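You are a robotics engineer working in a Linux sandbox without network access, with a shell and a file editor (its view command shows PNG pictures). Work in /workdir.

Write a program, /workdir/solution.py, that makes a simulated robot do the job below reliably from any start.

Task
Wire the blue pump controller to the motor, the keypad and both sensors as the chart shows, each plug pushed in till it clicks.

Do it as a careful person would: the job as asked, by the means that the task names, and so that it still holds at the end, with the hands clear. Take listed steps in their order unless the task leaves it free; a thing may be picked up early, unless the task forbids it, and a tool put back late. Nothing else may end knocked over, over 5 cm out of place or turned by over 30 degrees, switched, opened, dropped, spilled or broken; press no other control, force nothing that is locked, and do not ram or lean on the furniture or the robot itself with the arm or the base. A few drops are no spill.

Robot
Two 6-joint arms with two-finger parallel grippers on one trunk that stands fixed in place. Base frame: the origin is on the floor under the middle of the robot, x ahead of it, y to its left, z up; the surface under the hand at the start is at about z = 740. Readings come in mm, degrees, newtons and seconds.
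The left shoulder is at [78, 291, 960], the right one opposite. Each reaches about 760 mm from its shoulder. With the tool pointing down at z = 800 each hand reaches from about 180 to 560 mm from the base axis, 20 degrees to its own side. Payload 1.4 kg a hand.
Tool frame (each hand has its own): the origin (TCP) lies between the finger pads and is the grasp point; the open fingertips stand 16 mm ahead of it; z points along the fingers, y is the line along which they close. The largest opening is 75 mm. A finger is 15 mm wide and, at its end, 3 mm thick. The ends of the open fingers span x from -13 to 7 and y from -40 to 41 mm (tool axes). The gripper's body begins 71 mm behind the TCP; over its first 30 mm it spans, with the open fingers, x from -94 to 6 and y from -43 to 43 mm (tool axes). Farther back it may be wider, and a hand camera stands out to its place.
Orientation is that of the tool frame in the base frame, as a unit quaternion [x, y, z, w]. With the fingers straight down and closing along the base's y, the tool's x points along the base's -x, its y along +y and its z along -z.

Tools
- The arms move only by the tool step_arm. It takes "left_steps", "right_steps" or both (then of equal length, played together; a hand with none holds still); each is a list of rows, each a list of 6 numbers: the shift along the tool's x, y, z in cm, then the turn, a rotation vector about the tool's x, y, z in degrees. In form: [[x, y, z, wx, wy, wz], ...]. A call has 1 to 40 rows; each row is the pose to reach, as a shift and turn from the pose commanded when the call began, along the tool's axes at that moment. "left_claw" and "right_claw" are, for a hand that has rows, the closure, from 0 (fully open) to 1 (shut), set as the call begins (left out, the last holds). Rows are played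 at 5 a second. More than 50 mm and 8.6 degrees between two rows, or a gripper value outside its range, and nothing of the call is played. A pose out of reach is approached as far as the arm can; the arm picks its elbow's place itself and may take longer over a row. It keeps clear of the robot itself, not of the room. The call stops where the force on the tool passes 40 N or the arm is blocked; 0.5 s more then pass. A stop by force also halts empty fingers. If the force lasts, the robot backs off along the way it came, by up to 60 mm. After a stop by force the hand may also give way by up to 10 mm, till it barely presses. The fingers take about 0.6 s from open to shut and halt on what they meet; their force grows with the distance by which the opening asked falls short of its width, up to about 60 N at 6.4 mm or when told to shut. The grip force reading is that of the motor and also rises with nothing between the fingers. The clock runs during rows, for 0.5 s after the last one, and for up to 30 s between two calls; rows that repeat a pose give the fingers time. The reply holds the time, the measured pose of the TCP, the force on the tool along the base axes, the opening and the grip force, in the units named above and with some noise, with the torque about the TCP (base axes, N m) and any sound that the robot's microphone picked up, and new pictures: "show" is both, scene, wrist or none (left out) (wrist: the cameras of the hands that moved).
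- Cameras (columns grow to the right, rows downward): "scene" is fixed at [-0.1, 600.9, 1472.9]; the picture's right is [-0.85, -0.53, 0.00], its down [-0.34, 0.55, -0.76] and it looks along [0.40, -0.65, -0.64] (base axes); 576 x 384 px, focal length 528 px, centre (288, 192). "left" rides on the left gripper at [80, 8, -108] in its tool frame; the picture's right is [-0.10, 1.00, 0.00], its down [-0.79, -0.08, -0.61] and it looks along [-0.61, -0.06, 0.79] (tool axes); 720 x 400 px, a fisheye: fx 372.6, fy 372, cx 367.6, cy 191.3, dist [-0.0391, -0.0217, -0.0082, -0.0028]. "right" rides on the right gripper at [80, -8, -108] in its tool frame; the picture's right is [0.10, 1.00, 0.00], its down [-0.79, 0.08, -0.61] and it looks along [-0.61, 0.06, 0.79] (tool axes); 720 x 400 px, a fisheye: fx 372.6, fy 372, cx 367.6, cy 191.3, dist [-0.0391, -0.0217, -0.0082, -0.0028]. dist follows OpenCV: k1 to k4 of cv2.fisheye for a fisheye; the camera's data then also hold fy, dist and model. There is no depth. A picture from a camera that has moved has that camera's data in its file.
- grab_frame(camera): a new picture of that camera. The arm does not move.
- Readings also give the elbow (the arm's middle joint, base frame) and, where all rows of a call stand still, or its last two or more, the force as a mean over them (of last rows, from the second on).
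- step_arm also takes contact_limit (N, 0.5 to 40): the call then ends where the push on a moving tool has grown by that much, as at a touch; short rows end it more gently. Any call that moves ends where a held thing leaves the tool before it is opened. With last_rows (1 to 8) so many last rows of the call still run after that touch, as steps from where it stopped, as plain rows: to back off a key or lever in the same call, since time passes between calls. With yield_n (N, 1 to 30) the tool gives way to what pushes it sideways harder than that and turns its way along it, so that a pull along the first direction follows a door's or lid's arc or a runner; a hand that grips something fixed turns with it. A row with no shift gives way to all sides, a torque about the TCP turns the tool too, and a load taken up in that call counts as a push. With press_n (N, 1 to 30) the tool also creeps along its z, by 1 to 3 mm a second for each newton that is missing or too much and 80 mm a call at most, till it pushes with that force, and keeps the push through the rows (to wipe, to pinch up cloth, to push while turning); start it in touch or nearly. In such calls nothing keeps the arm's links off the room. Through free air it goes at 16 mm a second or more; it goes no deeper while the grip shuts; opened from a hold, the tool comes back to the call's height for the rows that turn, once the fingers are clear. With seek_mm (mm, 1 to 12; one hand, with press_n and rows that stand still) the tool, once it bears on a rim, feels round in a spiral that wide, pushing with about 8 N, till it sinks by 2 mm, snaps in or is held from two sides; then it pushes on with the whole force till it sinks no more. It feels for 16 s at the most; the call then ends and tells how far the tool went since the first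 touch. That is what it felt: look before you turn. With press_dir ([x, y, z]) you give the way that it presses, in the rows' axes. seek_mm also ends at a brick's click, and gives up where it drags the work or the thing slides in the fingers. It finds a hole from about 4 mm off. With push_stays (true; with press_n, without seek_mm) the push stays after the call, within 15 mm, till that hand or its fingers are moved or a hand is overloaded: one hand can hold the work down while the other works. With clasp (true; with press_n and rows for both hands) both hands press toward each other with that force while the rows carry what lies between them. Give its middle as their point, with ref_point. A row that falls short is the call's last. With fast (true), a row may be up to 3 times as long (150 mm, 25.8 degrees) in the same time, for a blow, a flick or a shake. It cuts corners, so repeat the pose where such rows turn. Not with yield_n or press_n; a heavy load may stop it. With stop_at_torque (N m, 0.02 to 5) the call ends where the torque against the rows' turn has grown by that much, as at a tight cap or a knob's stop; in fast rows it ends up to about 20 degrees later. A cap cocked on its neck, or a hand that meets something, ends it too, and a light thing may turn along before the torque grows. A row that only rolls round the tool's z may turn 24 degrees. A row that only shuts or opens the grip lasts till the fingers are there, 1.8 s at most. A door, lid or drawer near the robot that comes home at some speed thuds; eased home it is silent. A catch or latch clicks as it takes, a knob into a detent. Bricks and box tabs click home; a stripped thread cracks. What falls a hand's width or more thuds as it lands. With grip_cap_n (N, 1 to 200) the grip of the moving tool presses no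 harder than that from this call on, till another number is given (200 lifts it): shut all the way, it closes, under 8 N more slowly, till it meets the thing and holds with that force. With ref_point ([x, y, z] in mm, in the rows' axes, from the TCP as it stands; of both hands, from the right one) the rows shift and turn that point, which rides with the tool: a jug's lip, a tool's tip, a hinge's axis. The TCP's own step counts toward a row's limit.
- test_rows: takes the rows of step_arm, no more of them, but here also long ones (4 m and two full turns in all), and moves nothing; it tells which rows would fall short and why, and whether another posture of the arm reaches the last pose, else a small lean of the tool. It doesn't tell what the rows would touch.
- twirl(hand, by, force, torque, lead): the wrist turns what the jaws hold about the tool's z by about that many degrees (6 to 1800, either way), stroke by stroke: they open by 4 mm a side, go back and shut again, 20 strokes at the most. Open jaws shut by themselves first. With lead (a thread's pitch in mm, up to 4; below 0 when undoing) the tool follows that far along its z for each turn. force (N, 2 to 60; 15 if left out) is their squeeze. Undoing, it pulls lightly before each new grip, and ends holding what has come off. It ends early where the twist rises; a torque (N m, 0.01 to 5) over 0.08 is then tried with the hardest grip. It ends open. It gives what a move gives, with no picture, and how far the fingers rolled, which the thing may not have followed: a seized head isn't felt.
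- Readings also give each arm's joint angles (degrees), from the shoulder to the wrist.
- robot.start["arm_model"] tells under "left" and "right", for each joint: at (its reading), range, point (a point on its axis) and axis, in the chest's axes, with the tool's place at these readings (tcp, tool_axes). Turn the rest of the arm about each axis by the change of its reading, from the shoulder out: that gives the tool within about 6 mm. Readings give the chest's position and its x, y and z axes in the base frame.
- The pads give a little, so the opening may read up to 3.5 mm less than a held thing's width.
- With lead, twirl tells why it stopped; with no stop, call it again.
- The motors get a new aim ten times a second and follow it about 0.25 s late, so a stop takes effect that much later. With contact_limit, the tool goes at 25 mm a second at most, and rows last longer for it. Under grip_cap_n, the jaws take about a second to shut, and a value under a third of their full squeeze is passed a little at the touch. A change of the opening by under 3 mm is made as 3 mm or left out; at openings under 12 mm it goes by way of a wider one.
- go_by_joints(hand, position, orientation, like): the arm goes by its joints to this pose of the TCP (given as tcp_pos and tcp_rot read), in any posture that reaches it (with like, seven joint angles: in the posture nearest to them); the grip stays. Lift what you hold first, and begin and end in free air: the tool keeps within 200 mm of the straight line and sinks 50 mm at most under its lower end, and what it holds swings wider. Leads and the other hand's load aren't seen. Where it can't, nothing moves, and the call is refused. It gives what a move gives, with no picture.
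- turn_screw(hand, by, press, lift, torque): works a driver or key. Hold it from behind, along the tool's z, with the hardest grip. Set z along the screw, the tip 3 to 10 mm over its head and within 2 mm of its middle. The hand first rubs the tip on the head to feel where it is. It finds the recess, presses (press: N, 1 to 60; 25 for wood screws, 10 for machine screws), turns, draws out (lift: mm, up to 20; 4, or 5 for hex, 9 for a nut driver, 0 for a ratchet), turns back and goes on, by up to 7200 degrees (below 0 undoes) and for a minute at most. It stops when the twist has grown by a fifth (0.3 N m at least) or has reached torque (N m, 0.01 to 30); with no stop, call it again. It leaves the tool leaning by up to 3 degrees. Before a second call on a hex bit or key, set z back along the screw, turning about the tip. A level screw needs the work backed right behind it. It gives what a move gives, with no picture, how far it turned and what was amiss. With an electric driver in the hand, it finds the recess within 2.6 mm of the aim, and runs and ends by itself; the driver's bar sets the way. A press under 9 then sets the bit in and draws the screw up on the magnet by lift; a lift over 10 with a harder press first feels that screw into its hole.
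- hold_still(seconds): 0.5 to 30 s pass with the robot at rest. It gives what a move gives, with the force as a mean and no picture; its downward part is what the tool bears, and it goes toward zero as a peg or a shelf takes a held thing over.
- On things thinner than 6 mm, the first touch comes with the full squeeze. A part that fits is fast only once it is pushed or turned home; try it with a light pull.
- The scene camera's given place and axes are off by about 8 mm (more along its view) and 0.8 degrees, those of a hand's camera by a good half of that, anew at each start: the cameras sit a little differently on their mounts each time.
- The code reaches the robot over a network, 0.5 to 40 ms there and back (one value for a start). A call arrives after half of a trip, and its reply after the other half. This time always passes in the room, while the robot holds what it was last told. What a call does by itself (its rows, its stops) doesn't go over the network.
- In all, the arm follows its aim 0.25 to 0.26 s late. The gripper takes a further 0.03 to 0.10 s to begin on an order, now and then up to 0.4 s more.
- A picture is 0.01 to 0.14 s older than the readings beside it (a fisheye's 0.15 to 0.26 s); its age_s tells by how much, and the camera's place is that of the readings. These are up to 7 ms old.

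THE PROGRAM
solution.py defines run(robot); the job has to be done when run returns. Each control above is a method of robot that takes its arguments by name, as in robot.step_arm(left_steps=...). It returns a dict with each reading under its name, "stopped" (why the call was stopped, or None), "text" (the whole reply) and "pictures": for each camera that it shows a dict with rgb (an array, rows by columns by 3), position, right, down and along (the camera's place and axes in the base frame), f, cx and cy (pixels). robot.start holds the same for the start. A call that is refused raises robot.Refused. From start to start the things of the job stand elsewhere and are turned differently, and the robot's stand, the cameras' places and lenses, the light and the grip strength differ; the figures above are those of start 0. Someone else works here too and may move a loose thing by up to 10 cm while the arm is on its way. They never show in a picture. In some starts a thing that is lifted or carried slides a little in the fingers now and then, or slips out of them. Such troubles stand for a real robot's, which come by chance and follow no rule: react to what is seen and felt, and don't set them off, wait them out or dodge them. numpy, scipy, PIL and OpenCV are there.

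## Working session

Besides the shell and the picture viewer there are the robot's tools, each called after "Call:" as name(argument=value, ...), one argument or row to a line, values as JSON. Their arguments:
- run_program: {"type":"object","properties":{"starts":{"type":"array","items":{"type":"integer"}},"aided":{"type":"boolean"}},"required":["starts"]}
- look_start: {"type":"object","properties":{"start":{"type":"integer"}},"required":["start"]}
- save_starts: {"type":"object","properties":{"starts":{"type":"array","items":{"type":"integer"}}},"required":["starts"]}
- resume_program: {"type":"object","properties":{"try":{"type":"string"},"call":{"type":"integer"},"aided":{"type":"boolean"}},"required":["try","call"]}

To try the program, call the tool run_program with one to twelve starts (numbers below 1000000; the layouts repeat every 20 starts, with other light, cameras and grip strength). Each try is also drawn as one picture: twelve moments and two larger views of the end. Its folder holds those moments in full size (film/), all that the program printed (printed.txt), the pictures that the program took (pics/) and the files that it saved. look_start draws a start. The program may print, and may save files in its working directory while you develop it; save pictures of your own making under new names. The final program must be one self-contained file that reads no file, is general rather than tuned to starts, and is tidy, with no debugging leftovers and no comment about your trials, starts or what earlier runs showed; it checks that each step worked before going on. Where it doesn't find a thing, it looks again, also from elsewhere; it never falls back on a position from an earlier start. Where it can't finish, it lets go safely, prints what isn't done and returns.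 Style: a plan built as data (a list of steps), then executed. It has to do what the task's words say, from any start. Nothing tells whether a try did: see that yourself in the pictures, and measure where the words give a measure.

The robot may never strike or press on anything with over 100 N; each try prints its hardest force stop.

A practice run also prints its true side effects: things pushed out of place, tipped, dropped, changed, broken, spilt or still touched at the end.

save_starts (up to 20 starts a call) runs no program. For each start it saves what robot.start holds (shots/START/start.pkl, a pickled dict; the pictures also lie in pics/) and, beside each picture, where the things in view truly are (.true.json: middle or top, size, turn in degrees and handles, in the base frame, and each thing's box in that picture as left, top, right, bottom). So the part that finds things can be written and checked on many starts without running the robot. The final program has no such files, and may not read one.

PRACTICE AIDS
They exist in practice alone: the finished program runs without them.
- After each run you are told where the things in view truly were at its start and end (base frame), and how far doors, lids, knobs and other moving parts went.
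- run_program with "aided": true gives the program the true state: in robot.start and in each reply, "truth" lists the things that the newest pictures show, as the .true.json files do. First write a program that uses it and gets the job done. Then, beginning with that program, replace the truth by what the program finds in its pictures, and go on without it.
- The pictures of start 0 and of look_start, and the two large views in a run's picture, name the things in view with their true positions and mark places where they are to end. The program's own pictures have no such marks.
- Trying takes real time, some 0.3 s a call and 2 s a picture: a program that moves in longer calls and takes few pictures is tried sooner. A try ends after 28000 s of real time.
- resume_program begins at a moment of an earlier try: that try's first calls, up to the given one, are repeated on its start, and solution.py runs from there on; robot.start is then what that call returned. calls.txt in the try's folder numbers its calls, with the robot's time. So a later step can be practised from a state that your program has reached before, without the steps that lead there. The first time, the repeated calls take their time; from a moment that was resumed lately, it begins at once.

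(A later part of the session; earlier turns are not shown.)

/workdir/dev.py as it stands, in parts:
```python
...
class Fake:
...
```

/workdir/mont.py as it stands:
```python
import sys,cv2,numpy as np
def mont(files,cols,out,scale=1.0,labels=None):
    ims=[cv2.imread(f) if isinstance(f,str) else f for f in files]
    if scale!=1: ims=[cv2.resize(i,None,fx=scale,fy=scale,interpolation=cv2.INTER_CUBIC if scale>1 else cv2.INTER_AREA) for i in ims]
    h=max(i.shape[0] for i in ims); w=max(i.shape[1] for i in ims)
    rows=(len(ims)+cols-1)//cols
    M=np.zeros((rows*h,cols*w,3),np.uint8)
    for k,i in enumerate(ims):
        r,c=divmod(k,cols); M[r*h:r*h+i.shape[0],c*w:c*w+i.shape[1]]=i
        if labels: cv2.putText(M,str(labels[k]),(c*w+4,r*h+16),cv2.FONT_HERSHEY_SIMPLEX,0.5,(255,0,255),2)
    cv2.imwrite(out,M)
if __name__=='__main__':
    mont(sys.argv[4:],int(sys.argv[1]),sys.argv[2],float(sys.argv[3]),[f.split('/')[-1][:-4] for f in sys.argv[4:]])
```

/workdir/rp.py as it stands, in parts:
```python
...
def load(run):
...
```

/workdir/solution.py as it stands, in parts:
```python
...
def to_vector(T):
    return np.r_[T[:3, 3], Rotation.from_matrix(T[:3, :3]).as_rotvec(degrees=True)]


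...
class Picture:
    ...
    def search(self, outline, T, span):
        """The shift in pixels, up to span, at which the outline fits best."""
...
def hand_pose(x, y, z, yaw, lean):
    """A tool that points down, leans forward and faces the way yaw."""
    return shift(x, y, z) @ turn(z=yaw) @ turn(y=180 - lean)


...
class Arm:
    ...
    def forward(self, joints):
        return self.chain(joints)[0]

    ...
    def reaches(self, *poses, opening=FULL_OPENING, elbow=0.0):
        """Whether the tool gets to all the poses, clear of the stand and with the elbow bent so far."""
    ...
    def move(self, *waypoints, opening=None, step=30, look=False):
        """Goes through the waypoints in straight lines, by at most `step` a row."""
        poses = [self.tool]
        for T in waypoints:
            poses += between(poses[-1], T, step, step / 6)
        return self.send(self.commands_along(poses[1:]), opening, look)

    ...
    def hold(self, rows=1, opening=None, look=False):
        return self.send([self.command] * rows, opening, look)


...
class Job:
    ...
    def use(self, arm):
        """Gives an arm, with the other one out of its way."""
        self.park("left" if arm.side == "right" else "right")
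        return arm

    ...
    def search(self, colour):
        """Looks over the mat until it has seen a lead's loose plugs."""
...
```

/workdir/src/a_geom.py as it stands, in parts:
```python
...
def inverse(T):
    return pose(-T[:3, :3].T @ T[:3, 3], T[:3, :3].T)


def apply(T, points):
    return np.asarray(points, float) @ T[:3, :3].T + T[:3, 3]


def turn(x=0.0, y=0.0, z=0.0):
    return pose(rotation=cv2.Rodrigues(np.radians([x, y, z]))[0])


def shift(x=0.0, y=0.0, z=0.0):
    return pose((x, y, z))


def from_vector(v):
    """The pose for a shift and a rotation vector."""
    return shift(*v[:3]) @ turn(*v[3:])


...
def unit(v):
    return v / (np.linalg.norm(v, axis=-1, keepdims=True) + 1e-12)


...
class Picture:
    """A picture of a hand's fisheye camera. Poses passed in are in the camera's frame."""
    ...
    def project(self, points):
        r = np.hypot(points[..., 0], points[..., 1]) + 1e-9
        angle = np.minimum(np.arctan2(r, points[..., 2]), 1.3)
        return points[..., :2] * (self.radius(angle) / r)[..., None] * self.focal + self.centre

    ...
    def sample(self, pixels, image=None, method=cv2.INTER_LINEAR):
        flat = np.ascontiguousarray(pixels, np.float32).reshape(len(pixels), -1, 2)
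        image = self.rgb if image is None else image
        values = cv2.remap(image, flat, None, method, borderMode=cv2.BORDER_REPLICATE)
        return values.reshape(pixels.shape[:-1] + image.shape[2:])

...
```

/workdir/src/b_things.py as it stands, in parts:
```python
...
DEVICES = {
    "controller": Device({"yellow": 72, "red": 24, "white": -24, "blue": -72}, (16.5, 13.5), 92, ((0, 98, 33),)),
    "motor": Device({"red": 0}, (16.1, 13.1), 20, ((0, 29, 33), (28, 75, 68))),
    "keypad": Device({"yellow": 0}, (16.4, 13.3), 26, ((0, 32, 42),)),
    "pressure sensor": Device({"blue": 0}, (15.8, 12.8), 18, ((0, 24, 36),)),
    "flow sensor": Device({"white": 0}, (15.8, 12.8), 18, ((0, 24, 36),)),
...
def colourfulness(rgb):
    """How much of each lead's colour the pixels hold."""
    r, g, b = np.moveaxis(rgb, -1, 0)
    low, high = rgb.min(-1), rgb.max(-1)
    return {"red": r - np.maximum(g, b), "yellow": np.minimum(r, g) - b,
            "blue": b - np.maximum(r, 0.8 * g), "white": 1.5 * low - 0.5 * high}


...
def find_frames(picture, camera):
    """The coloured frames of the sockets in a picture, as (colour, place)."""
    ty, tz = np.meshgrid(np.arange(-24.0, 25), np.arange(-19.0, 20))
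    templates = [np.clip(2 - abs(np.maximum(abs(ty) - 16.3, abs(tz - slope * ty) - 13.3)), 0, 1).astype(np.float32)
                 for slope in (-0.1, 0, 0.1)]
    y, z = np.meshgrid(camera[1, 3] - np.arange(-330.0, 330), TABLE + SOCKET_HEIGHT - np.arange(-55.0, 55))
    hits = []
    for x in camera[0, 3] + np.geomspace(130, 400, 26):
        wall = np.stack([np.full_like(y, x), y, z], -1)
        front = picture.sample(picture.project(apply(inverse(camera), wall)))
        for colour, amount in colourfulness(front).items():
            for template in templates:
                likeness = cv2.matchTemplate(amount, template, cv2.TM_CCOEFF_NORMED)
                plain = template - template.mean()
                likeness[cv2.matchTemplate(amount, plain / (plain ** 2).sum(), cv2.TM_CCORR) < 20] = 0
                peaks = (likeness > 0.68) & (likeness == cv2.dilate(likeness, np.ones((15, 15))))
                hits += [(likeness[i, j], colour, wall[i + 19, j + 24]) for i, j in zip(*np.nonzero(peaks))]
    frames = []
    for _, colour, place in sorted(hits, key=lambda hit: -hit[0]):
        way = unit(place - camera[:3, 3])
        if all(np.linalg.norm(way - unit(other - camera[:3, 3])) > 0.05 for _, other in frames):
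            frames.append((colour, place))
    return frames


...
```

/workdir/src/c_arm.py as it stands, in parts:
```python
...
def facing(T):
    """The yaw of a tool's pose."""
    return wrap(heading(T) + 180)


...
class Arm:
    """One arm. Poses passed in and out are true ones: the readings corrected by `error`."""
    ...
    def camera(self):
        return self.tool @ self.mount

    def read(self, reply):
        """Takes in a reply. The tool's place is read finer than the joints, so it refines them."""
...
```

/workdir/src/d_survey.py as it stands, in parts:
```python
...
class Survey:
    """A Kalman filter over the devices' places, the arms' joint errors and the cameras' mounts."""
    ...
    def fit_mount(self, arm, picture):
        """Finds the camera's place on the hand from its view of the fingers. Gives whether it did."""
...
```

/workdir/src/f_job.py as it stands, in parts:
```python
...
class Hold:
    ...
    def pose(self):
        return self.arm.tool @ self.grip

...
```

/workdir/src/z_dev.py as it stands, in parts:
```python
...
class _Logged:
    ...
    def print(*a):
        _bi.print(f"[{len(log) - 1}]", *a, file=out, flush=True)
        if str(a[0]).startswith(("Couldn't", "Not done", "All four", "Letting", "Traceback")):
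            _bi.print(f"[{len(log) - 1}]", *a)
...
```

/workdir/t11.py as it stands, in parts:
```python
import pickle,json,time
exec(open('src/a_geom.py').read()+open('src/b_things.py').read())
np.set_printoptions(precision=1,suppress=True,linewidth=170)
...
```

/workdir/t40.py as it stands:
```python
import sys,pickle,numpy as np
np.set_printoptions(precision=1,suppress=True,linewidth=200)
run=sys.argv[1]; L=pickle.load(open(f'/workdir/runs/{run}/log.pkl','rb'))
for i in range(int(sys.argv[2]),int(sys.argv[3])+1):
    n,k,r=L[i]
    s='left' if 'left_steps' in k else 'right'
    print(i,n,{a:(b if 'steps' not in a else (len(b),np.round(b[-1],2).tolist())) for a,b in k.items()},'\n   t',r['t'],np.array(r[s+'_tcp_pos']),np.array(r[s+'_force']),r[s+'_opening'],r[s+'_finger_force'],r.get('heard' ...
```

View /workdir/tmp/pv.png

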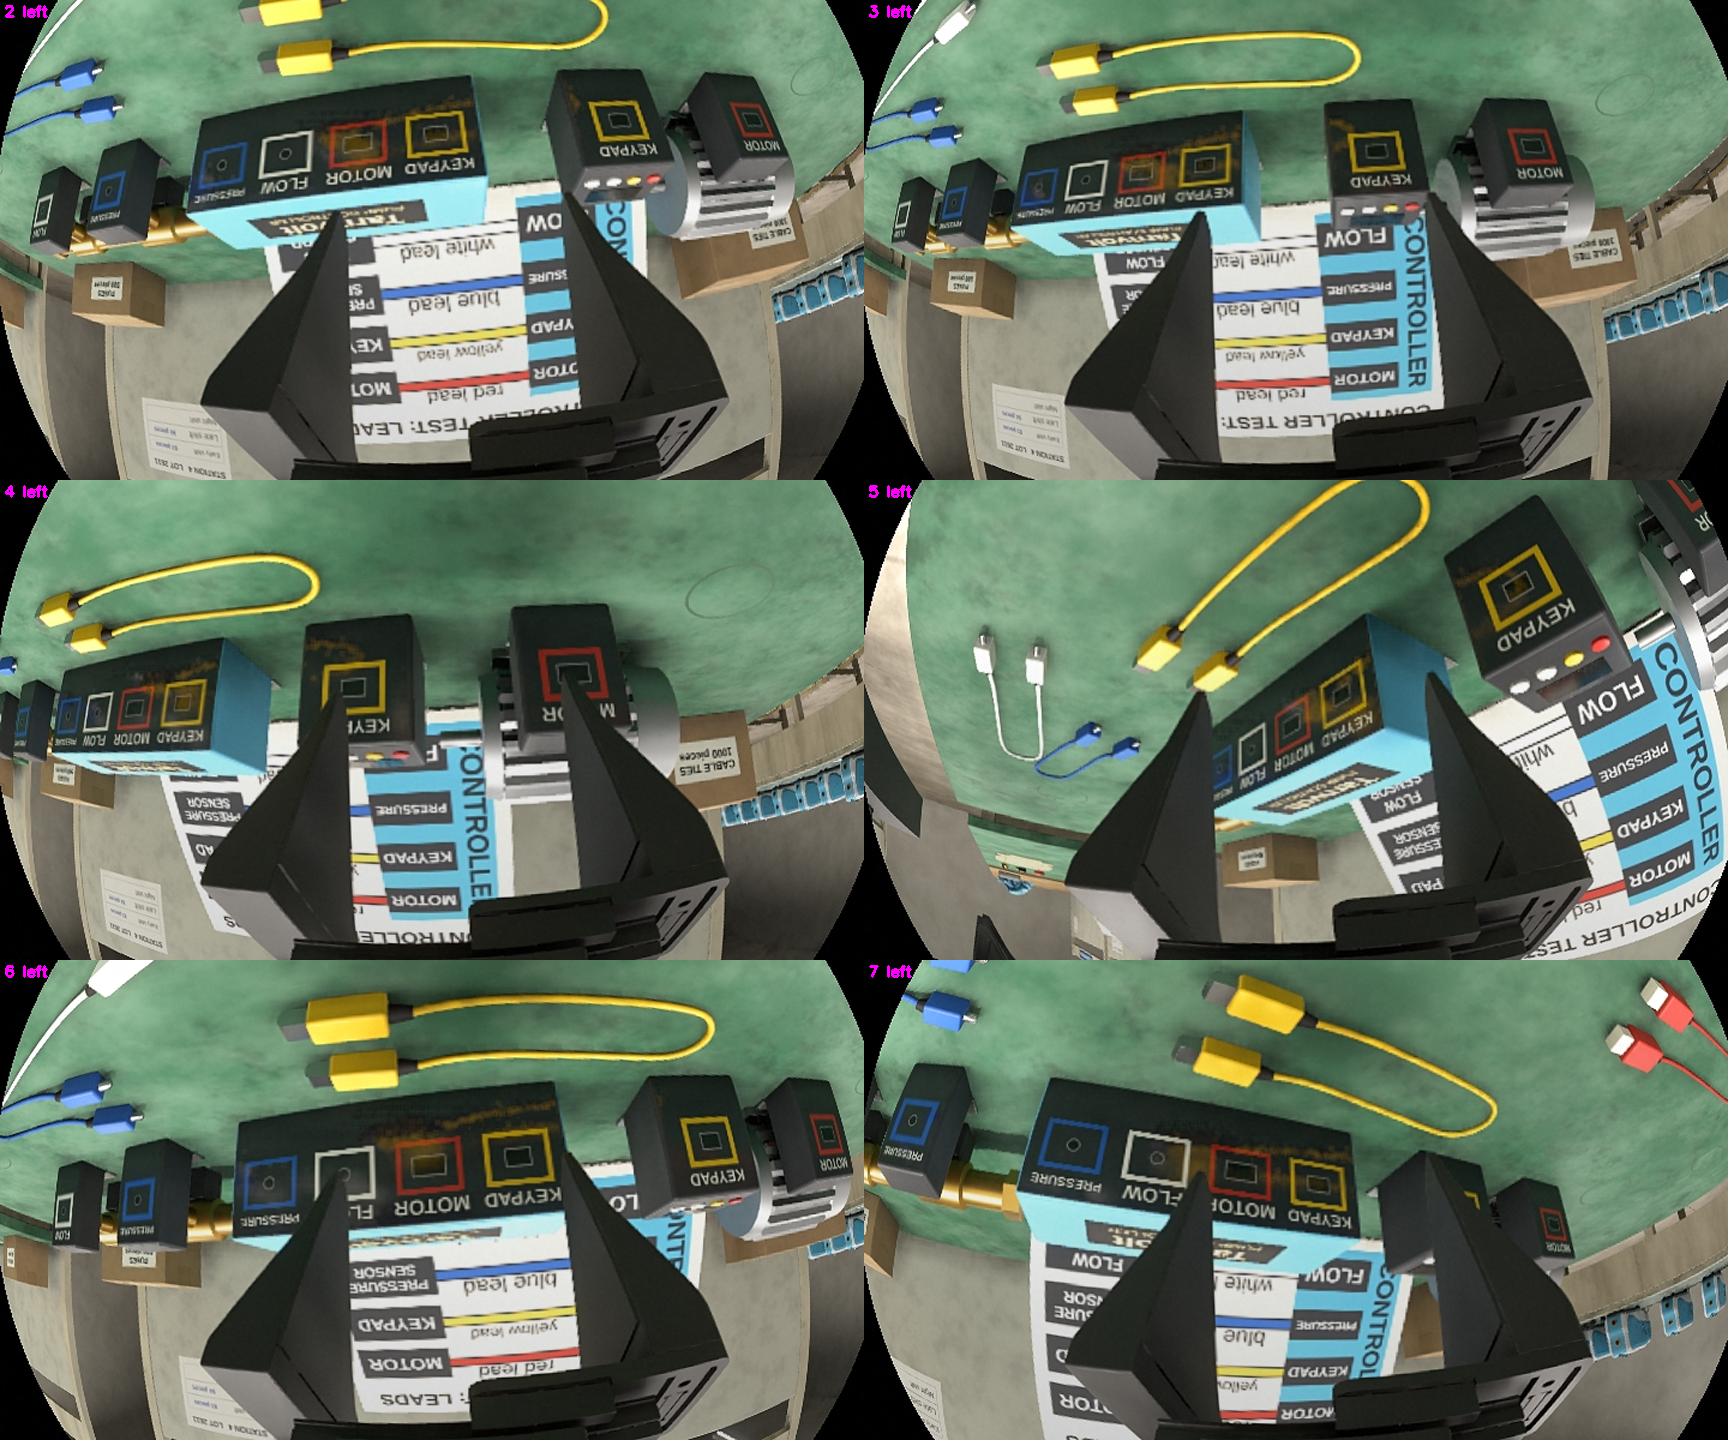

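```bash
cd /workdir && python3 - <<'E'
def sub(f,a,b):
    s=open(f).read(); assert s.count(a)==1,(f,a,s.count(a)); open(f,'w').write(s.replace(a,b))
sub('src/b_things.py','''        front = picture.sample(picture.project(apply(inverse(camera), wall)))
        for colour, amount in colourfulness(front).items():
            for template in templates:
                likeness = cv2.matchTemplate(amount, template, cv2.TM_CCOEFF_NORMED)
                plain = template - template.mean()
                likeness[cv2.matchTemplate(amount, plain / (plain ** 2).sum(), cv2.TM_CCORR) < 20] = 0
                peaks''','''        amounts = colourfulness(picture.sample(picture.project(apply(inverse(camera), wall))))
        for template in templates:
            plain = template - template.mean()
            contrasts = np.array([cv2.matchTemplate(amount, plain / (plain ** 2).sum(), cv2.TM_CCORR)
                                  for amount in amounts.values()])
            for (colour, amount), strongest in zip(amounts.items(), contrasts >= contrasts.max(0).clip(20)):
                likeness = cv2.matchTemplate(amount, template, cv2.TM_CCOEFF_NORMED) * strongest
                peaks''')
E
cat > t44.py <<'E'
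# evaluates find_frames on the survey pictures of logged runs
from dev import *
import re,os
part=int(sys.argv[1]); runs={}
for f in sorted(glob.glob('runs/0[1-9]*_start*/out.txt')):
    s=open(f).read()
    m=re.findall(r"'controller': array\(\[(.*?)\]",s)
    if len(m)>=2 and s.startswith('[0]'): runs[int(f.split('start')[1].split('/')[0])]=(f[5:-8],np.array(m[1].split(','),float))
OFF={'motor':310,'keypad':190,'pressure sensor':-190,'flow sensor':-310,'controller':0}
res=[]
for st,(run,c) in sorted(runs.items())[part::2]:
    L=pickle.load(open(f'runs/{run}/log.pkl','rb')); f=Fake(L[0][2])
    C=shift(c[0],c[1],785)@turn(z=c[2])
    socks=[(n,col,apply(C,(0,OFF[n]+y,0))) for n,d in DEVICES.items() for col,y in d.sockets.items()]
    arms={h:Arm(f,h) for h in('left','right')}; S=Survey(list(arms.values()))
    for h,a in arms.items(): S.fit_mount(a,Picture(f.start['pictures'][h]))
    cnt={'left':0,'right':0}
    for i,(name,k,r) in enumerate(L[1:15],1):
        h='left' if 'left_steps' in k else 'right'
        if h not in r.get('pictures',{}): continue
        a=arms[h]; a.read(r); cnt[h]+=1
        if cnt[h]>3: continue
        p=Picture(r['pictures'][h]); eye=a.camera[:3,3]
        fr=find_frames(p,a.camera); good=[]
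        for col,place in fr:
            d=[(np.degrees(np.linalg.norm(unit(place-eye)-unit(q-eye))),n,cc) for n,cc,q in socks]
            e,n,cc=min(d); e2=min(x for x in d if x[2]==col)
            if cc!=col or e>8: print('ODD',run,i,col,place.round(),'nearest',round(e,1),n,cc,'same colour',round(e2[0],1),flush=True)
            else: good.append(n[:1])
        print(run,i,''.join(sorted(good)),flush=True)
E
(python3 t44.py 0 > tmp/t44_0.txt 2>&1 &) ; (python3 t44.py 1 > tmp/t44_1.txt 2>&1 &); awk '/^\[55[0-9]\]/,/^\[570\]/' runs/034_start52/out.txt | cut -c1-250 | head -30; python3 t40.py 034_start52 556 561; python3 - <<'E'
import pickle
L=pickle.load(open('/workdir/runs/034_start52/log.pkl','rb'))
for i in (560,752,764): print(L[i][2]['text'][:900]); print()
E
```

```text
[550] feed -3 [ 2.16 -0.08  0.78] [0.14 0.18 0.04] ([464.0, 122.0, 787.0], 90.0, 90)
[551] stroke 14 (0, 0, 0) [ 7.59 -0.   -0.05] [ 0.1  -1.33  0.52] None 15.0 ([469.0, 122.0, 784.0], 90.0, 92)
[552] stroke 18 (0, 0, 0, 0, 0) [ 8.61 -0.74 -0.3 ] [ 0.16 -1.21  0.3 ] None 15.0 ([471.0, 122.0, 784.0], 90.0, 91)
[553] stroke 22 (0, 0, 0, 0, 0) [13.16 -1.84 -0.09] [ 0.14 -1.26  0.17] snap 15.0 ([475.0, 122.0, 784.0], 90.0, 92)
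[554] stroke 22 (0, 0) [13.72 -1.08 -0.36] [ 0.45 -0.4   0.09] None 15.0 ([476.0, 122.0, 785.0], 90.0, 91)
[557] look {'cont': 1.0, 'keyp': 0.95, 'moto': 0.94, 'pres': 0.89} [ 0.29  0.24 -0.17]
[557] check controller yellow 1.8 0.62
[557] STEP plug the red lead into the controller
[558] look {'cont': 1.0} [ 0.06 -0.53  0.28]
[559] look {} [-0.13 -0.03  0.23]
[559] seen [('red', array([214., 145.]), -97, 4, 2.47), ('red', array([375., 216.]), -28, -1, 2.35), ('white', array([274., -31.]), 79, 0, 2.23)]
[560] Couldn't plug the red lead into the controller: the left arm stopped short: out of reach
[563] look {'cont': 1.0} [ 0.2   0.25 -0.03]
[564] look {} [-0.17 -0.09  0.13]
[564] seen [('red', array([215., 145.]), -97, 2, 2.5), ('red', array([375., 216.]), -28, -1, 2.35), ('white', array([275., -30.]), 79, 1, 2.24)]
[565] Couldn't plug the red lead into the controller: the left arm stopped short: out of reach
[568] look {'cont': 1.0} [ 0.22  0.26 -0.03]
[569] look {} [-0.2  -0.14  0.08]
[569] seen [('red', array([215., 146.]), -98, 3, 2.48), ('red', array([375., 216.]), -28, -1, 2.35), ('white', array([278., -31.]), 80, 0, 2.23)]
[570] Couldn't plug the red lead into the controller: the left arm stopped short: out of reach
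556 step_arm {'show': 'none', 'left_steps': (5, [-2.0, -0.62, -3.74, 0.4, -0.81, 0.13])} 
   t 1152.5 [465.3 116.2 831. ] [ 0.   1.9 -0.5] 27.9 0.0 None None
557 step_arm {'show': 'wrist', 'left_claw': 0.0, 'left_steps': (9, [4.02, -0.12, -3.23, 0.74, 14.37, -0.39])} 
   t 1154.8 [420.1 115.1 854. ] [-0.9  0.9  0. ] 74.7 0.1 None None
558 step_arm {'show': 'wrist', 'left_claw': 0.0, 'left_steps': (7, [6.2, 3.05, -5.95, 0.47, 8.94, 0.25])} 
   t 1157.2 [346.8 147.2 890.8] [1.  0.  0.4] 74.7 0.1 None None
559 step_arm {'show': 'wrist', 'left_claw': 0.0, 'left_steps': (7, [8.55, -0.55, -0.39, 0.21, 12.13, -0.47])} 
   t 1159.4 [261.7 144.9 890.3] [1.4 1.  0.6] 74.7 0.0 None None
560 step_arm {'show': 'wrist', 'left_claw': 0.43999999999999995, 'left_steps': (39, [2.45, 0.52, 9.27, 21.44, -32.68, 97.62])} 
   t 1168.5 [222.4 143.6 822.9] [ 0.8  0.4 -0.6] 41.7 0.0 None None
561 step_arm {'show': 'none', 'left_steps': (34, [11.23, 4.76, -25.95, -39.04, 19.63, -90.25])} 
   t 1176.0 [301.8 379.9 957.4] [ 0.1  0.  -0.7] 41.7 0.0 None None
t: 1168.5
left_tcp_pos: [222.4, 143.6, 822.9]
left_tcp_rot: [0.722, 0.611, -0.234, 0.224]
left_force: [0.8, 0.4, -0.6]
left_moment: [0.03, 0.01, 0.05]
left_opening: 41.7
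left_finger_force: 0.0
left_joint angles: [28.2, -8.5, 0.0, 154.2, 18.0, 55.5, -66.1]
left_elbow: [43.1, 309.2, 1221.1]
left hand out of reach, approached as far as the arm can: row 36 (row 36: the arm would meet the robot's body; short by 5.0 mm and 0.0 degrees)
right_tcp_pos: [292.9, -384.4, 966.2]
right_tcp_rot: [0.033, 0.995, 0.0, 0.098]
right_force: [-0.3, -0.1, 0.0]
right_moment: [0.01, 0.0, 0.02]
right_opening: 75.0
right_finger_force: 0.0
right_joint angles: [-19.5, -6.0, 0.0, 112.5, 62.7, 86.6, -15.4]
right_elbow: [53.0, -296.9, 1223.0]
left joints allow a turn about the tool's z of: [30.0, -190.0]
chest position: [-0.0, 0.0, 960.0]
chest axes: [[1.0, 0.0, 0.0], [0.0, 1.0, 0.0], [0.0, 0.0, 1.0]]

t: 1679.0
left_tcp_pos: [224.9, 135.7, 825.6]
left_tcp_rot: [0.699, 0.638, -0.228, 0.229]
left_force: [0.0, 0.7, -0.3]
left_moment: [0.04, 0.03, -0.01]
left_opening: 41.7
left_finger_force: 0.1
left_joint angles: [30.4, -9.1, 0.0, 154.3, 15.0, 57.3, -58.9]
left_elbow: [40.9, 311.0, 1221.2]
left hand out of reach, approached as far as the arm can: row 35 (row 35: the arm would meet the robot's body; short by 6.0 mm and 0.0 degrees)
right_tcp_pos: [294.1, -383.9, 967.7]
right_tcp_rot: [0.031, 0.995, 0.0, 0.098]
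right_force: [0.8, -0.4, 0.5]
right_moment: [0.01, 0.03, 0.02]
right_opening: 75.0
right_finger_force: 0.0
right_joint angles: [-19.2, -5.7, 0.0, 111.9, 63.1, 86.7, -15.4]
right_elbow: [54.1, -298.0, 1223.0]
left joints allow a turn about the tool's z of: [30.0, -190.0]
chest position: [0.1, -0.0, 960.0]
chest axes: [[1.0, 0.0, 0.0], [0.0, 1.0, 0.0], [0.0, 0.0, 1.0]]

t: 1724.1
left_tcp_pos: [301.7, 379.0, 963.1]
left_tcp_rot: [0.013, 0.994, -0.013, 0.11]
left_force: [-1.0, -0.3, -0.8]
left_moment: [0.0, 0.03, -0.01]
left_opening: 74.7
left_finger_force: 0.0
left_joint angles: [-18.5, -5.5, 0.0, 112.7, 61.2, 84.4, -19.4]
left_elbow: [55.0, 297.8, 1223.0]
right_tcp_pos: [218.6, 135.2, 829.6]
right_tcp_rot: [-0.663, 0.749, -0.001, 0.003]
right_force: [-1.0, -3.1, -0.3]
right_moment: [-0.01, -0.04, -0.06]
right_opening: 42.0
right_finger_force: 0.2
right_joint angles: [71.2, 62.1, 0.0, 44.8, 72.9, 90.3, -11.8]
right_elbow: [142.0, -60.0, 1084.1]
right hand out of reach, approached as far as the arm can: row 30 (row 30: the arm would meet the robot's body; short by 13.0 mm and 0.0 degrees)
right joints allow a turn about the tool's z of: [130.0, -30.0]
chest position: [0.1, -0.0, 960.0]
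chest axes: [[1.0, 0.0, 0.0], [0.0, 1.0, 0.0], [0.0, 0.0, 1.0]]
```

```bash
cd /workdir && cat > t45.py <<'E'
from dev import *
L=pickle.load(open('runs/034_start52/log.pkl','rb'))
for i in (560,752,764,775,786,809):
    n,k,r=L[i]; h='left' if 'left_steps' in k else 'right'
    p=L[i-1][2]
    P=pose(p[h+'_tcp_pos'],Rotation.from_quat(p[h+'_tcp_rot']).as_matrix())
    rows=np.array(k[h+'_steps'])*(10,10,10,1,1,1)
    print(i,h,'open before',p[h+'_opening'],'after',r[h+'_opening'],[l for l in r['text'].split('\n') if 'reach' in l])
    for j in range(max(0,len(rows)-11),len(rows)):
        T=P@from_vector(rows[j]); print('   ',j+1,T[:3,3].round(1),round(facing(T)),round(np.degrees(np.arccos(-T[2,2]))))
    print('  end',r[h+'_tcp_pos'])
E
python3 t45.py; grep -E "^\[(75[0-2]|76[0-4])\]" runs/034_start52/out.txt | cut -c1-200; cat tmp/t44_*.txt | wc -l
```

```text
560 left open before 74.7 after 41.7 ["left hand out of reach, approached as far as the arm can: row 36 (row 36: the arm would meet the robot's body; short by 5.0 mm and 0.0 degrees)"]
    29 [223.4 146.5 850.9] -95 35
    30 [222.8 146.5 850.2] -96 36
    31 [223.9 145.6 851.1] -98 37
    32 [225.9 144.3 852.6] -99 37
    33 [226.3 144.  852.8] -100 37
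    34 [226.3 144.  852.8] -100 38
    35 [223.9 145.4 837.7] -100 37
    36 [223.9 145.7 814. ] -100 37
    37 [223.8 145.9 802.1] -100 37
    38 [223.8 145.9 802.1] -100 37
    39 [223.8 145.9 802.1] -100 37
  end [222.4, 143.6, 822.9]
752 left open before 74.7 after 41.7 ["left hand out of reach, approached as far as the arm can: row 35 (row 35: the arm would meet the robot's body; short by 6.0 mm and 0.0 degrees)"]
    28 [231.6 148.2 858.2] -91 36
    29 [230.6 142.4 857.5] -93 37
    30 [229.9 137.8 856.9] -94 38
    31 [229.3 134.5 856.5] -95 38
    32 [229.  132.5 856.2] -96 38
    33 [228.9 131.9 856.1] -96 39
    34 [224.4 134.5 840.4] -96 38
    35 [224.3 134.5 816.6] -96 38
    36 [224.2 134.5 804.7] -96 38
    37 [224.2 134.5 804.7] -96 38
    38 [224.2 134.5 804.7] -96 38
  end [224.9, 135.7, 825.6]
764 right open before 75.0 after 42.0 ["right hand out of reach, approached as far as the arm can: row 30 (row 30: the arm would meet the robot's body; short by 13.0 mm and 0.0 degrees)"]
    23 [225.   97.5 857.9] 77 1
    24 [223.1 111.1 854.8] 79 0
    25 [221.4 121.9 852.2] 81 0
    26 [220.2 129.6 850.4] 82 0
    27 [219.4 134.3 849.3] 83 0
    28 [219.1 135.8 848.9] 83 0
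    29 [219.1 135.7 836.7] 83 0
    30 [218.7 134.9 812.8] 83 0
    31 [218.7 134.9 801.9] 83 0
    32 [218.7 134.9 801.9] 83 0
    33 [218.7 134.9 801.9] 83 0
  end [218.6, 135.2, 829.6]
775 left open before 74.7 after 41.7 ["left hand out of reach, approached as far as the arm can: row 35 (row 35: the arm would meet the robot's body; short by 11.0 mm and 0.0 degrees)"]
    28 [230.2 149.1 858.8] -91 36
    29 [229.9 142.8 858.8] -93 37
    30 [229.1 138.3 858.3] -94 38
    31 [228.6 135.  857.8] -96 38
    32 [228.2 133.  857.6] -96 39
    33 [228.1 132.3 857.5] -96 39
    34 [223.6 134.9 841.7] -96 38
    35 [223.4 134.8 818. ] -96 38
    36 [223.3 134.8 806.1] -96 38
    37 [223.3 134.8 806.1] -96 38
    38 [223.3 134.8 806.1] -96 38
  end [223.3, 136.3, 828.7]
786 left open before 74.7 after 41.7 ["left hand out of reach, approached as far as the arm can: row 35 (row 35: the arm would meet the robot's body; short by 9.0 mm and 0.0 degrees)"]
    28 [232.1 147.7 858.4] -91 36
    29 [231.1 141.9 857.7] -93 37
    30 [230.3 137.4 857.2] -95 38
    31 [229.8 134.1 856.7] -96 38
    32 [229.5 132.1 856.5] -96 39
    33 [229.3 131.4 856.4] -97 39
    34 [224.9 134.  840.6] -96 38
    35 [224.8 133.9 816.9] -96 38
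    36 [224.7 133.9 805. ] -96 38
    37 [224.7 133.9 805. ] -96 38
    38 [224.7 133.9 805. ] -96 38
  end [223.3, 136.3, 828.2]
809 left open before 74.7 after 41.7 ["left hand out of reach, approached as far as the arm can: row 35 (row 35: the arm would meet the robot's body; short by 9.0 mm and 0.0 degrees)"]
    28 [232.8 148.3 857.5] -91 36
    29 [231.8 142.5 856.8] -93 37
    30 [231.  137.9 856.2] -94 38
    31 [230.5 134.6 855.8] -96 38
    32 [230.1 132.6 855.6] -96 38
    33 [230.  131.9 855.5] -96 39
    34 [225.5 134.5 839.7] -96 38
    35 [225.3 134.5 815.9] -96 38
    36 [225.2 134.5 804. ] -96 38
    37 [225.2 134.5 804. ] -96 38
    38 [225.2 134.5 804. ] -96 38
  end [223.2, 136.1, 828.1]
[750] look {'keyp': 0.95, 'moto': 1.0} [ 0.12 -0.68  0.45]
[751] look {} [-0.21  0.35 -0.2 ]
[751] seen [('red', array([216., 138.]), -93, 1, 2.49), ('red', array([472., 271.]), -173, 28, 1.39)]
[752] Couldn't see that the red plug is home in the motor: the left arm stopped short: out of reach
[752] STEP see that the red plug is home in the controller
[760] look {} [-0.09  0.12 -0.1 ]
[760] seen [('red', array([217., 144.]), -94, 0, 2.15), ('red', array([471., 270.]), -172, 30, 1.41)]
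[760] seen [('red', array([217., 144.]), -94, 0, 2.15), ('red', array([471., 270.]), -172, 30, 1.41)]
[761] look {'keyp': 0.92, 'moto': 0.97} [ 0.25 -0.54  0.48]
[762] look {} [-0.26  0.26 -0.22]
[762] seen [('red', array([217., 144.]), -94, 0, 2.15), ('red', array([471., 270.]), -172, 30, 1.41)]
[764] Couldn't see that the red plug is home in the controller: the right arm stopped short: out of reach
59
```

```bash
cd /workdir && cat src/[a-y]_*.py > solution.py && cat >> solution.py <<'E'


def run(robot):
    job = Job(robot)
    arm = job.use(job.arms["left"])
    for yaw, lean in ((-97, 36), (-90, 0), (-60, 35), (-120, 35), (80, 0), (0, 0)):
        for opening in (75, 42, 20):
            arm.move(hand_pose(290, 144, 880, yaw, lean), opening=opening)
            arm.hold(3)
            out = []
            for z in (850, 805, 760):
                here = inverse(arm.forward(arm.command))
                xs = list(range(270, 190, -2))
                rows = [(to_vector(here @ hand_pose(x, 144, z, yaw, lean)) / (10, 10, 10, 1, 1, 1)).tolist() for x in xs]
                text = robot.test_rows(left_steps=rows)["text"]
                import re
                m = re.search(r"row[s]? (\d+)", text)
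                model = next((x for x in xs if not arm.reaches(hand_pose(x, 144, z, yaw, lean), opening=opening)), None)
                out.append((z, xs[int(m[1]) - 1] if m else None, model))
            print(yaw, lean, opening, out, text[-200:] if opening == 75 else "")
E
```

```text
(no output)
```

Call:
run_program(
  starts=[12],
  aided=true,
)

```text
start 12: the program ran to its end; ended at 86 s after 92 calls; force stops 0; side effects: none; picture: runs/035_start12/film.png
truly, at the start (base frame, mm): red lead middle [265.0, 384.0, 742.0]; red plug middle [277.0, 251.0, 748.0], turned -165.0 degrees; red plug middle [319.0, 263.0, 748.0], turned -165.0 degrees; yellow lead middle [436.0, 158.0, 743.0]; yellow plug middle [401.0, 55.0, 747.0], turned 173.0 degrees; yellow plug middle [445.0, 50.0, 747.0], turned 173.0 degrees; blue lead middle [388.0, -214.0, 743.0]; blue plug middle [392.0, -106.0, 747.0], turned -14.0 degrees; blue plug middle [434.0, -118.0, 747.0], turned -15.0 degrees; white lead middle [323.0, -140.0, 742.0]; white plug middle [284.0, -15.0, 747.0], turned 8.0 degrees; white plug middle [328.0, -8.0, 747.0], turned 8.0 degrees
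truly, at the end (base frame, mm): red lead middle [265.0, 384.0, 742.0]; red plug middle [277.0, 251.0, 748.0], turned -165.0 degrees; red plug middle [319.0, 263.0, 748.0], turned -165.0 degrees; yellow lead middle [436.0, 158.0, 743.0]; yellow plug middle [401.0, 55.0, 747.0], turned 173.0 degrees; yellow plug middle [445.0, 50.0, 747.0], turned 173.0 degrees; blue lead middle [388.0, -214.0, 743.0]; blue plug middle [392.0, -106.0, 747.0], turned -14.0 degrees; blue plug middle [434.0, -118.0, 747.0], turned -15.0 degrees; white lead middle [323.0, -140.0, 742.0]; white plug middle [284.0, -15.0, 747.0], turned 8.0 degrees; white plug middle [328.0, -8.0, 747.0], turned 8.0 degrees
-97 36 75 [(850, 204, 210), (805, 220, 230), (760, 228, 230)]  23, 24, 25, 26, 27, 28, 29, 30, 31, 32, 33, 34, 35, 36, 37, 38, 39, 40 (row 22: the arm would meet the robot's body; short by 3.0 mm and 0.0 degrees; no clear posture reaches the last pose from here)
-97 36 42 [(850, None, 194), (805, 204, 214), (760, 212, 214)] 
-97 36 20 [(850, None, None), (805, 192, 202), (760, 200, 202)] 
-90 0 75 [(850, 204, 210), (805, 222, 210), (760, 224, 236)]  row 24, 25, 26, 27, 28, 29, 30, 31, 32, 33, 34, 35, 36, 37, 38, 39, 40 (row 24: the arm would meet the robot's body; short by 4.0 mm and 0.0 degrees; no clear posture reaches the last pose from here)
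-90 0 42 [(850, None, 194), (805, 206, 194), (760, 208, 220)] 
-90 0 20 [(850, None, None), (805, 196, None), (760, 204, 208)] 
-60 35 75 [(850, 206, 202), (805, 236, 264), (760, 236, 264)]  23, 24, 25, 26, 27, 28, 29, 30, 31, 32, 33, 34, 35, 36, 37, 38, 39, 40 (row 18: the arm would meet the robot's body; short by 5.0 mm and 0.0 degrees; no clear posture reaches the last pose from here)
-60 35 42 [(850, 192, None), (805, 236, 264), (760, 236, 264)] 
-60 35 20 [(850, None, None), (805, 236, 264), (760, 236, 264)] 
-120 35 75 [(850, 204, 206), (805, 216, 206), (760, 236, 206)]  23, 24, 25, 26, 27, 28, 29, 30, 31, 32, 33, 34, 35, 36, 37, 38, 39, 40 (row 18: the arm would meet the robot's body; short by 4.0 mm and 0.0 degrees; no clear posture reaches the last pose from here)
-120 35 42 [(850, None, 192), (805, 202, 192), (760, 222, 192)] 
-120 35 20 [(850, None, None), (805, 194, None), (760, 212, None)] 
80 0 75 [(850, 204, 212), (805, 222, 212), (760, 224, 236)]  row 24, 25, 26, 27, 28, 29, 30, 31, 32, 33, 34, 35, 36, 37, 38, 39, 40 (row 24: the arm would meet the robot's body; short by 3.0 mm and 0.0 degrees; no clear posture reaches the last pose from here)
80 0 42 [(850, None, 212), (805, 206, 212), (760, 206, 220)] 
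80 0 20 [(850, None, 212), (805, 194, 212), (760, 204, 212)] 
0 0 75 [(850, None, None), (805, None, None), (760, None, 266)] every row is in reach
0 0 42 [(850, None, None), (805, None, None), (760, None, 266)] 
0 0 20 [(850, None, None), (805, None, None), (760, None, 266)]
```

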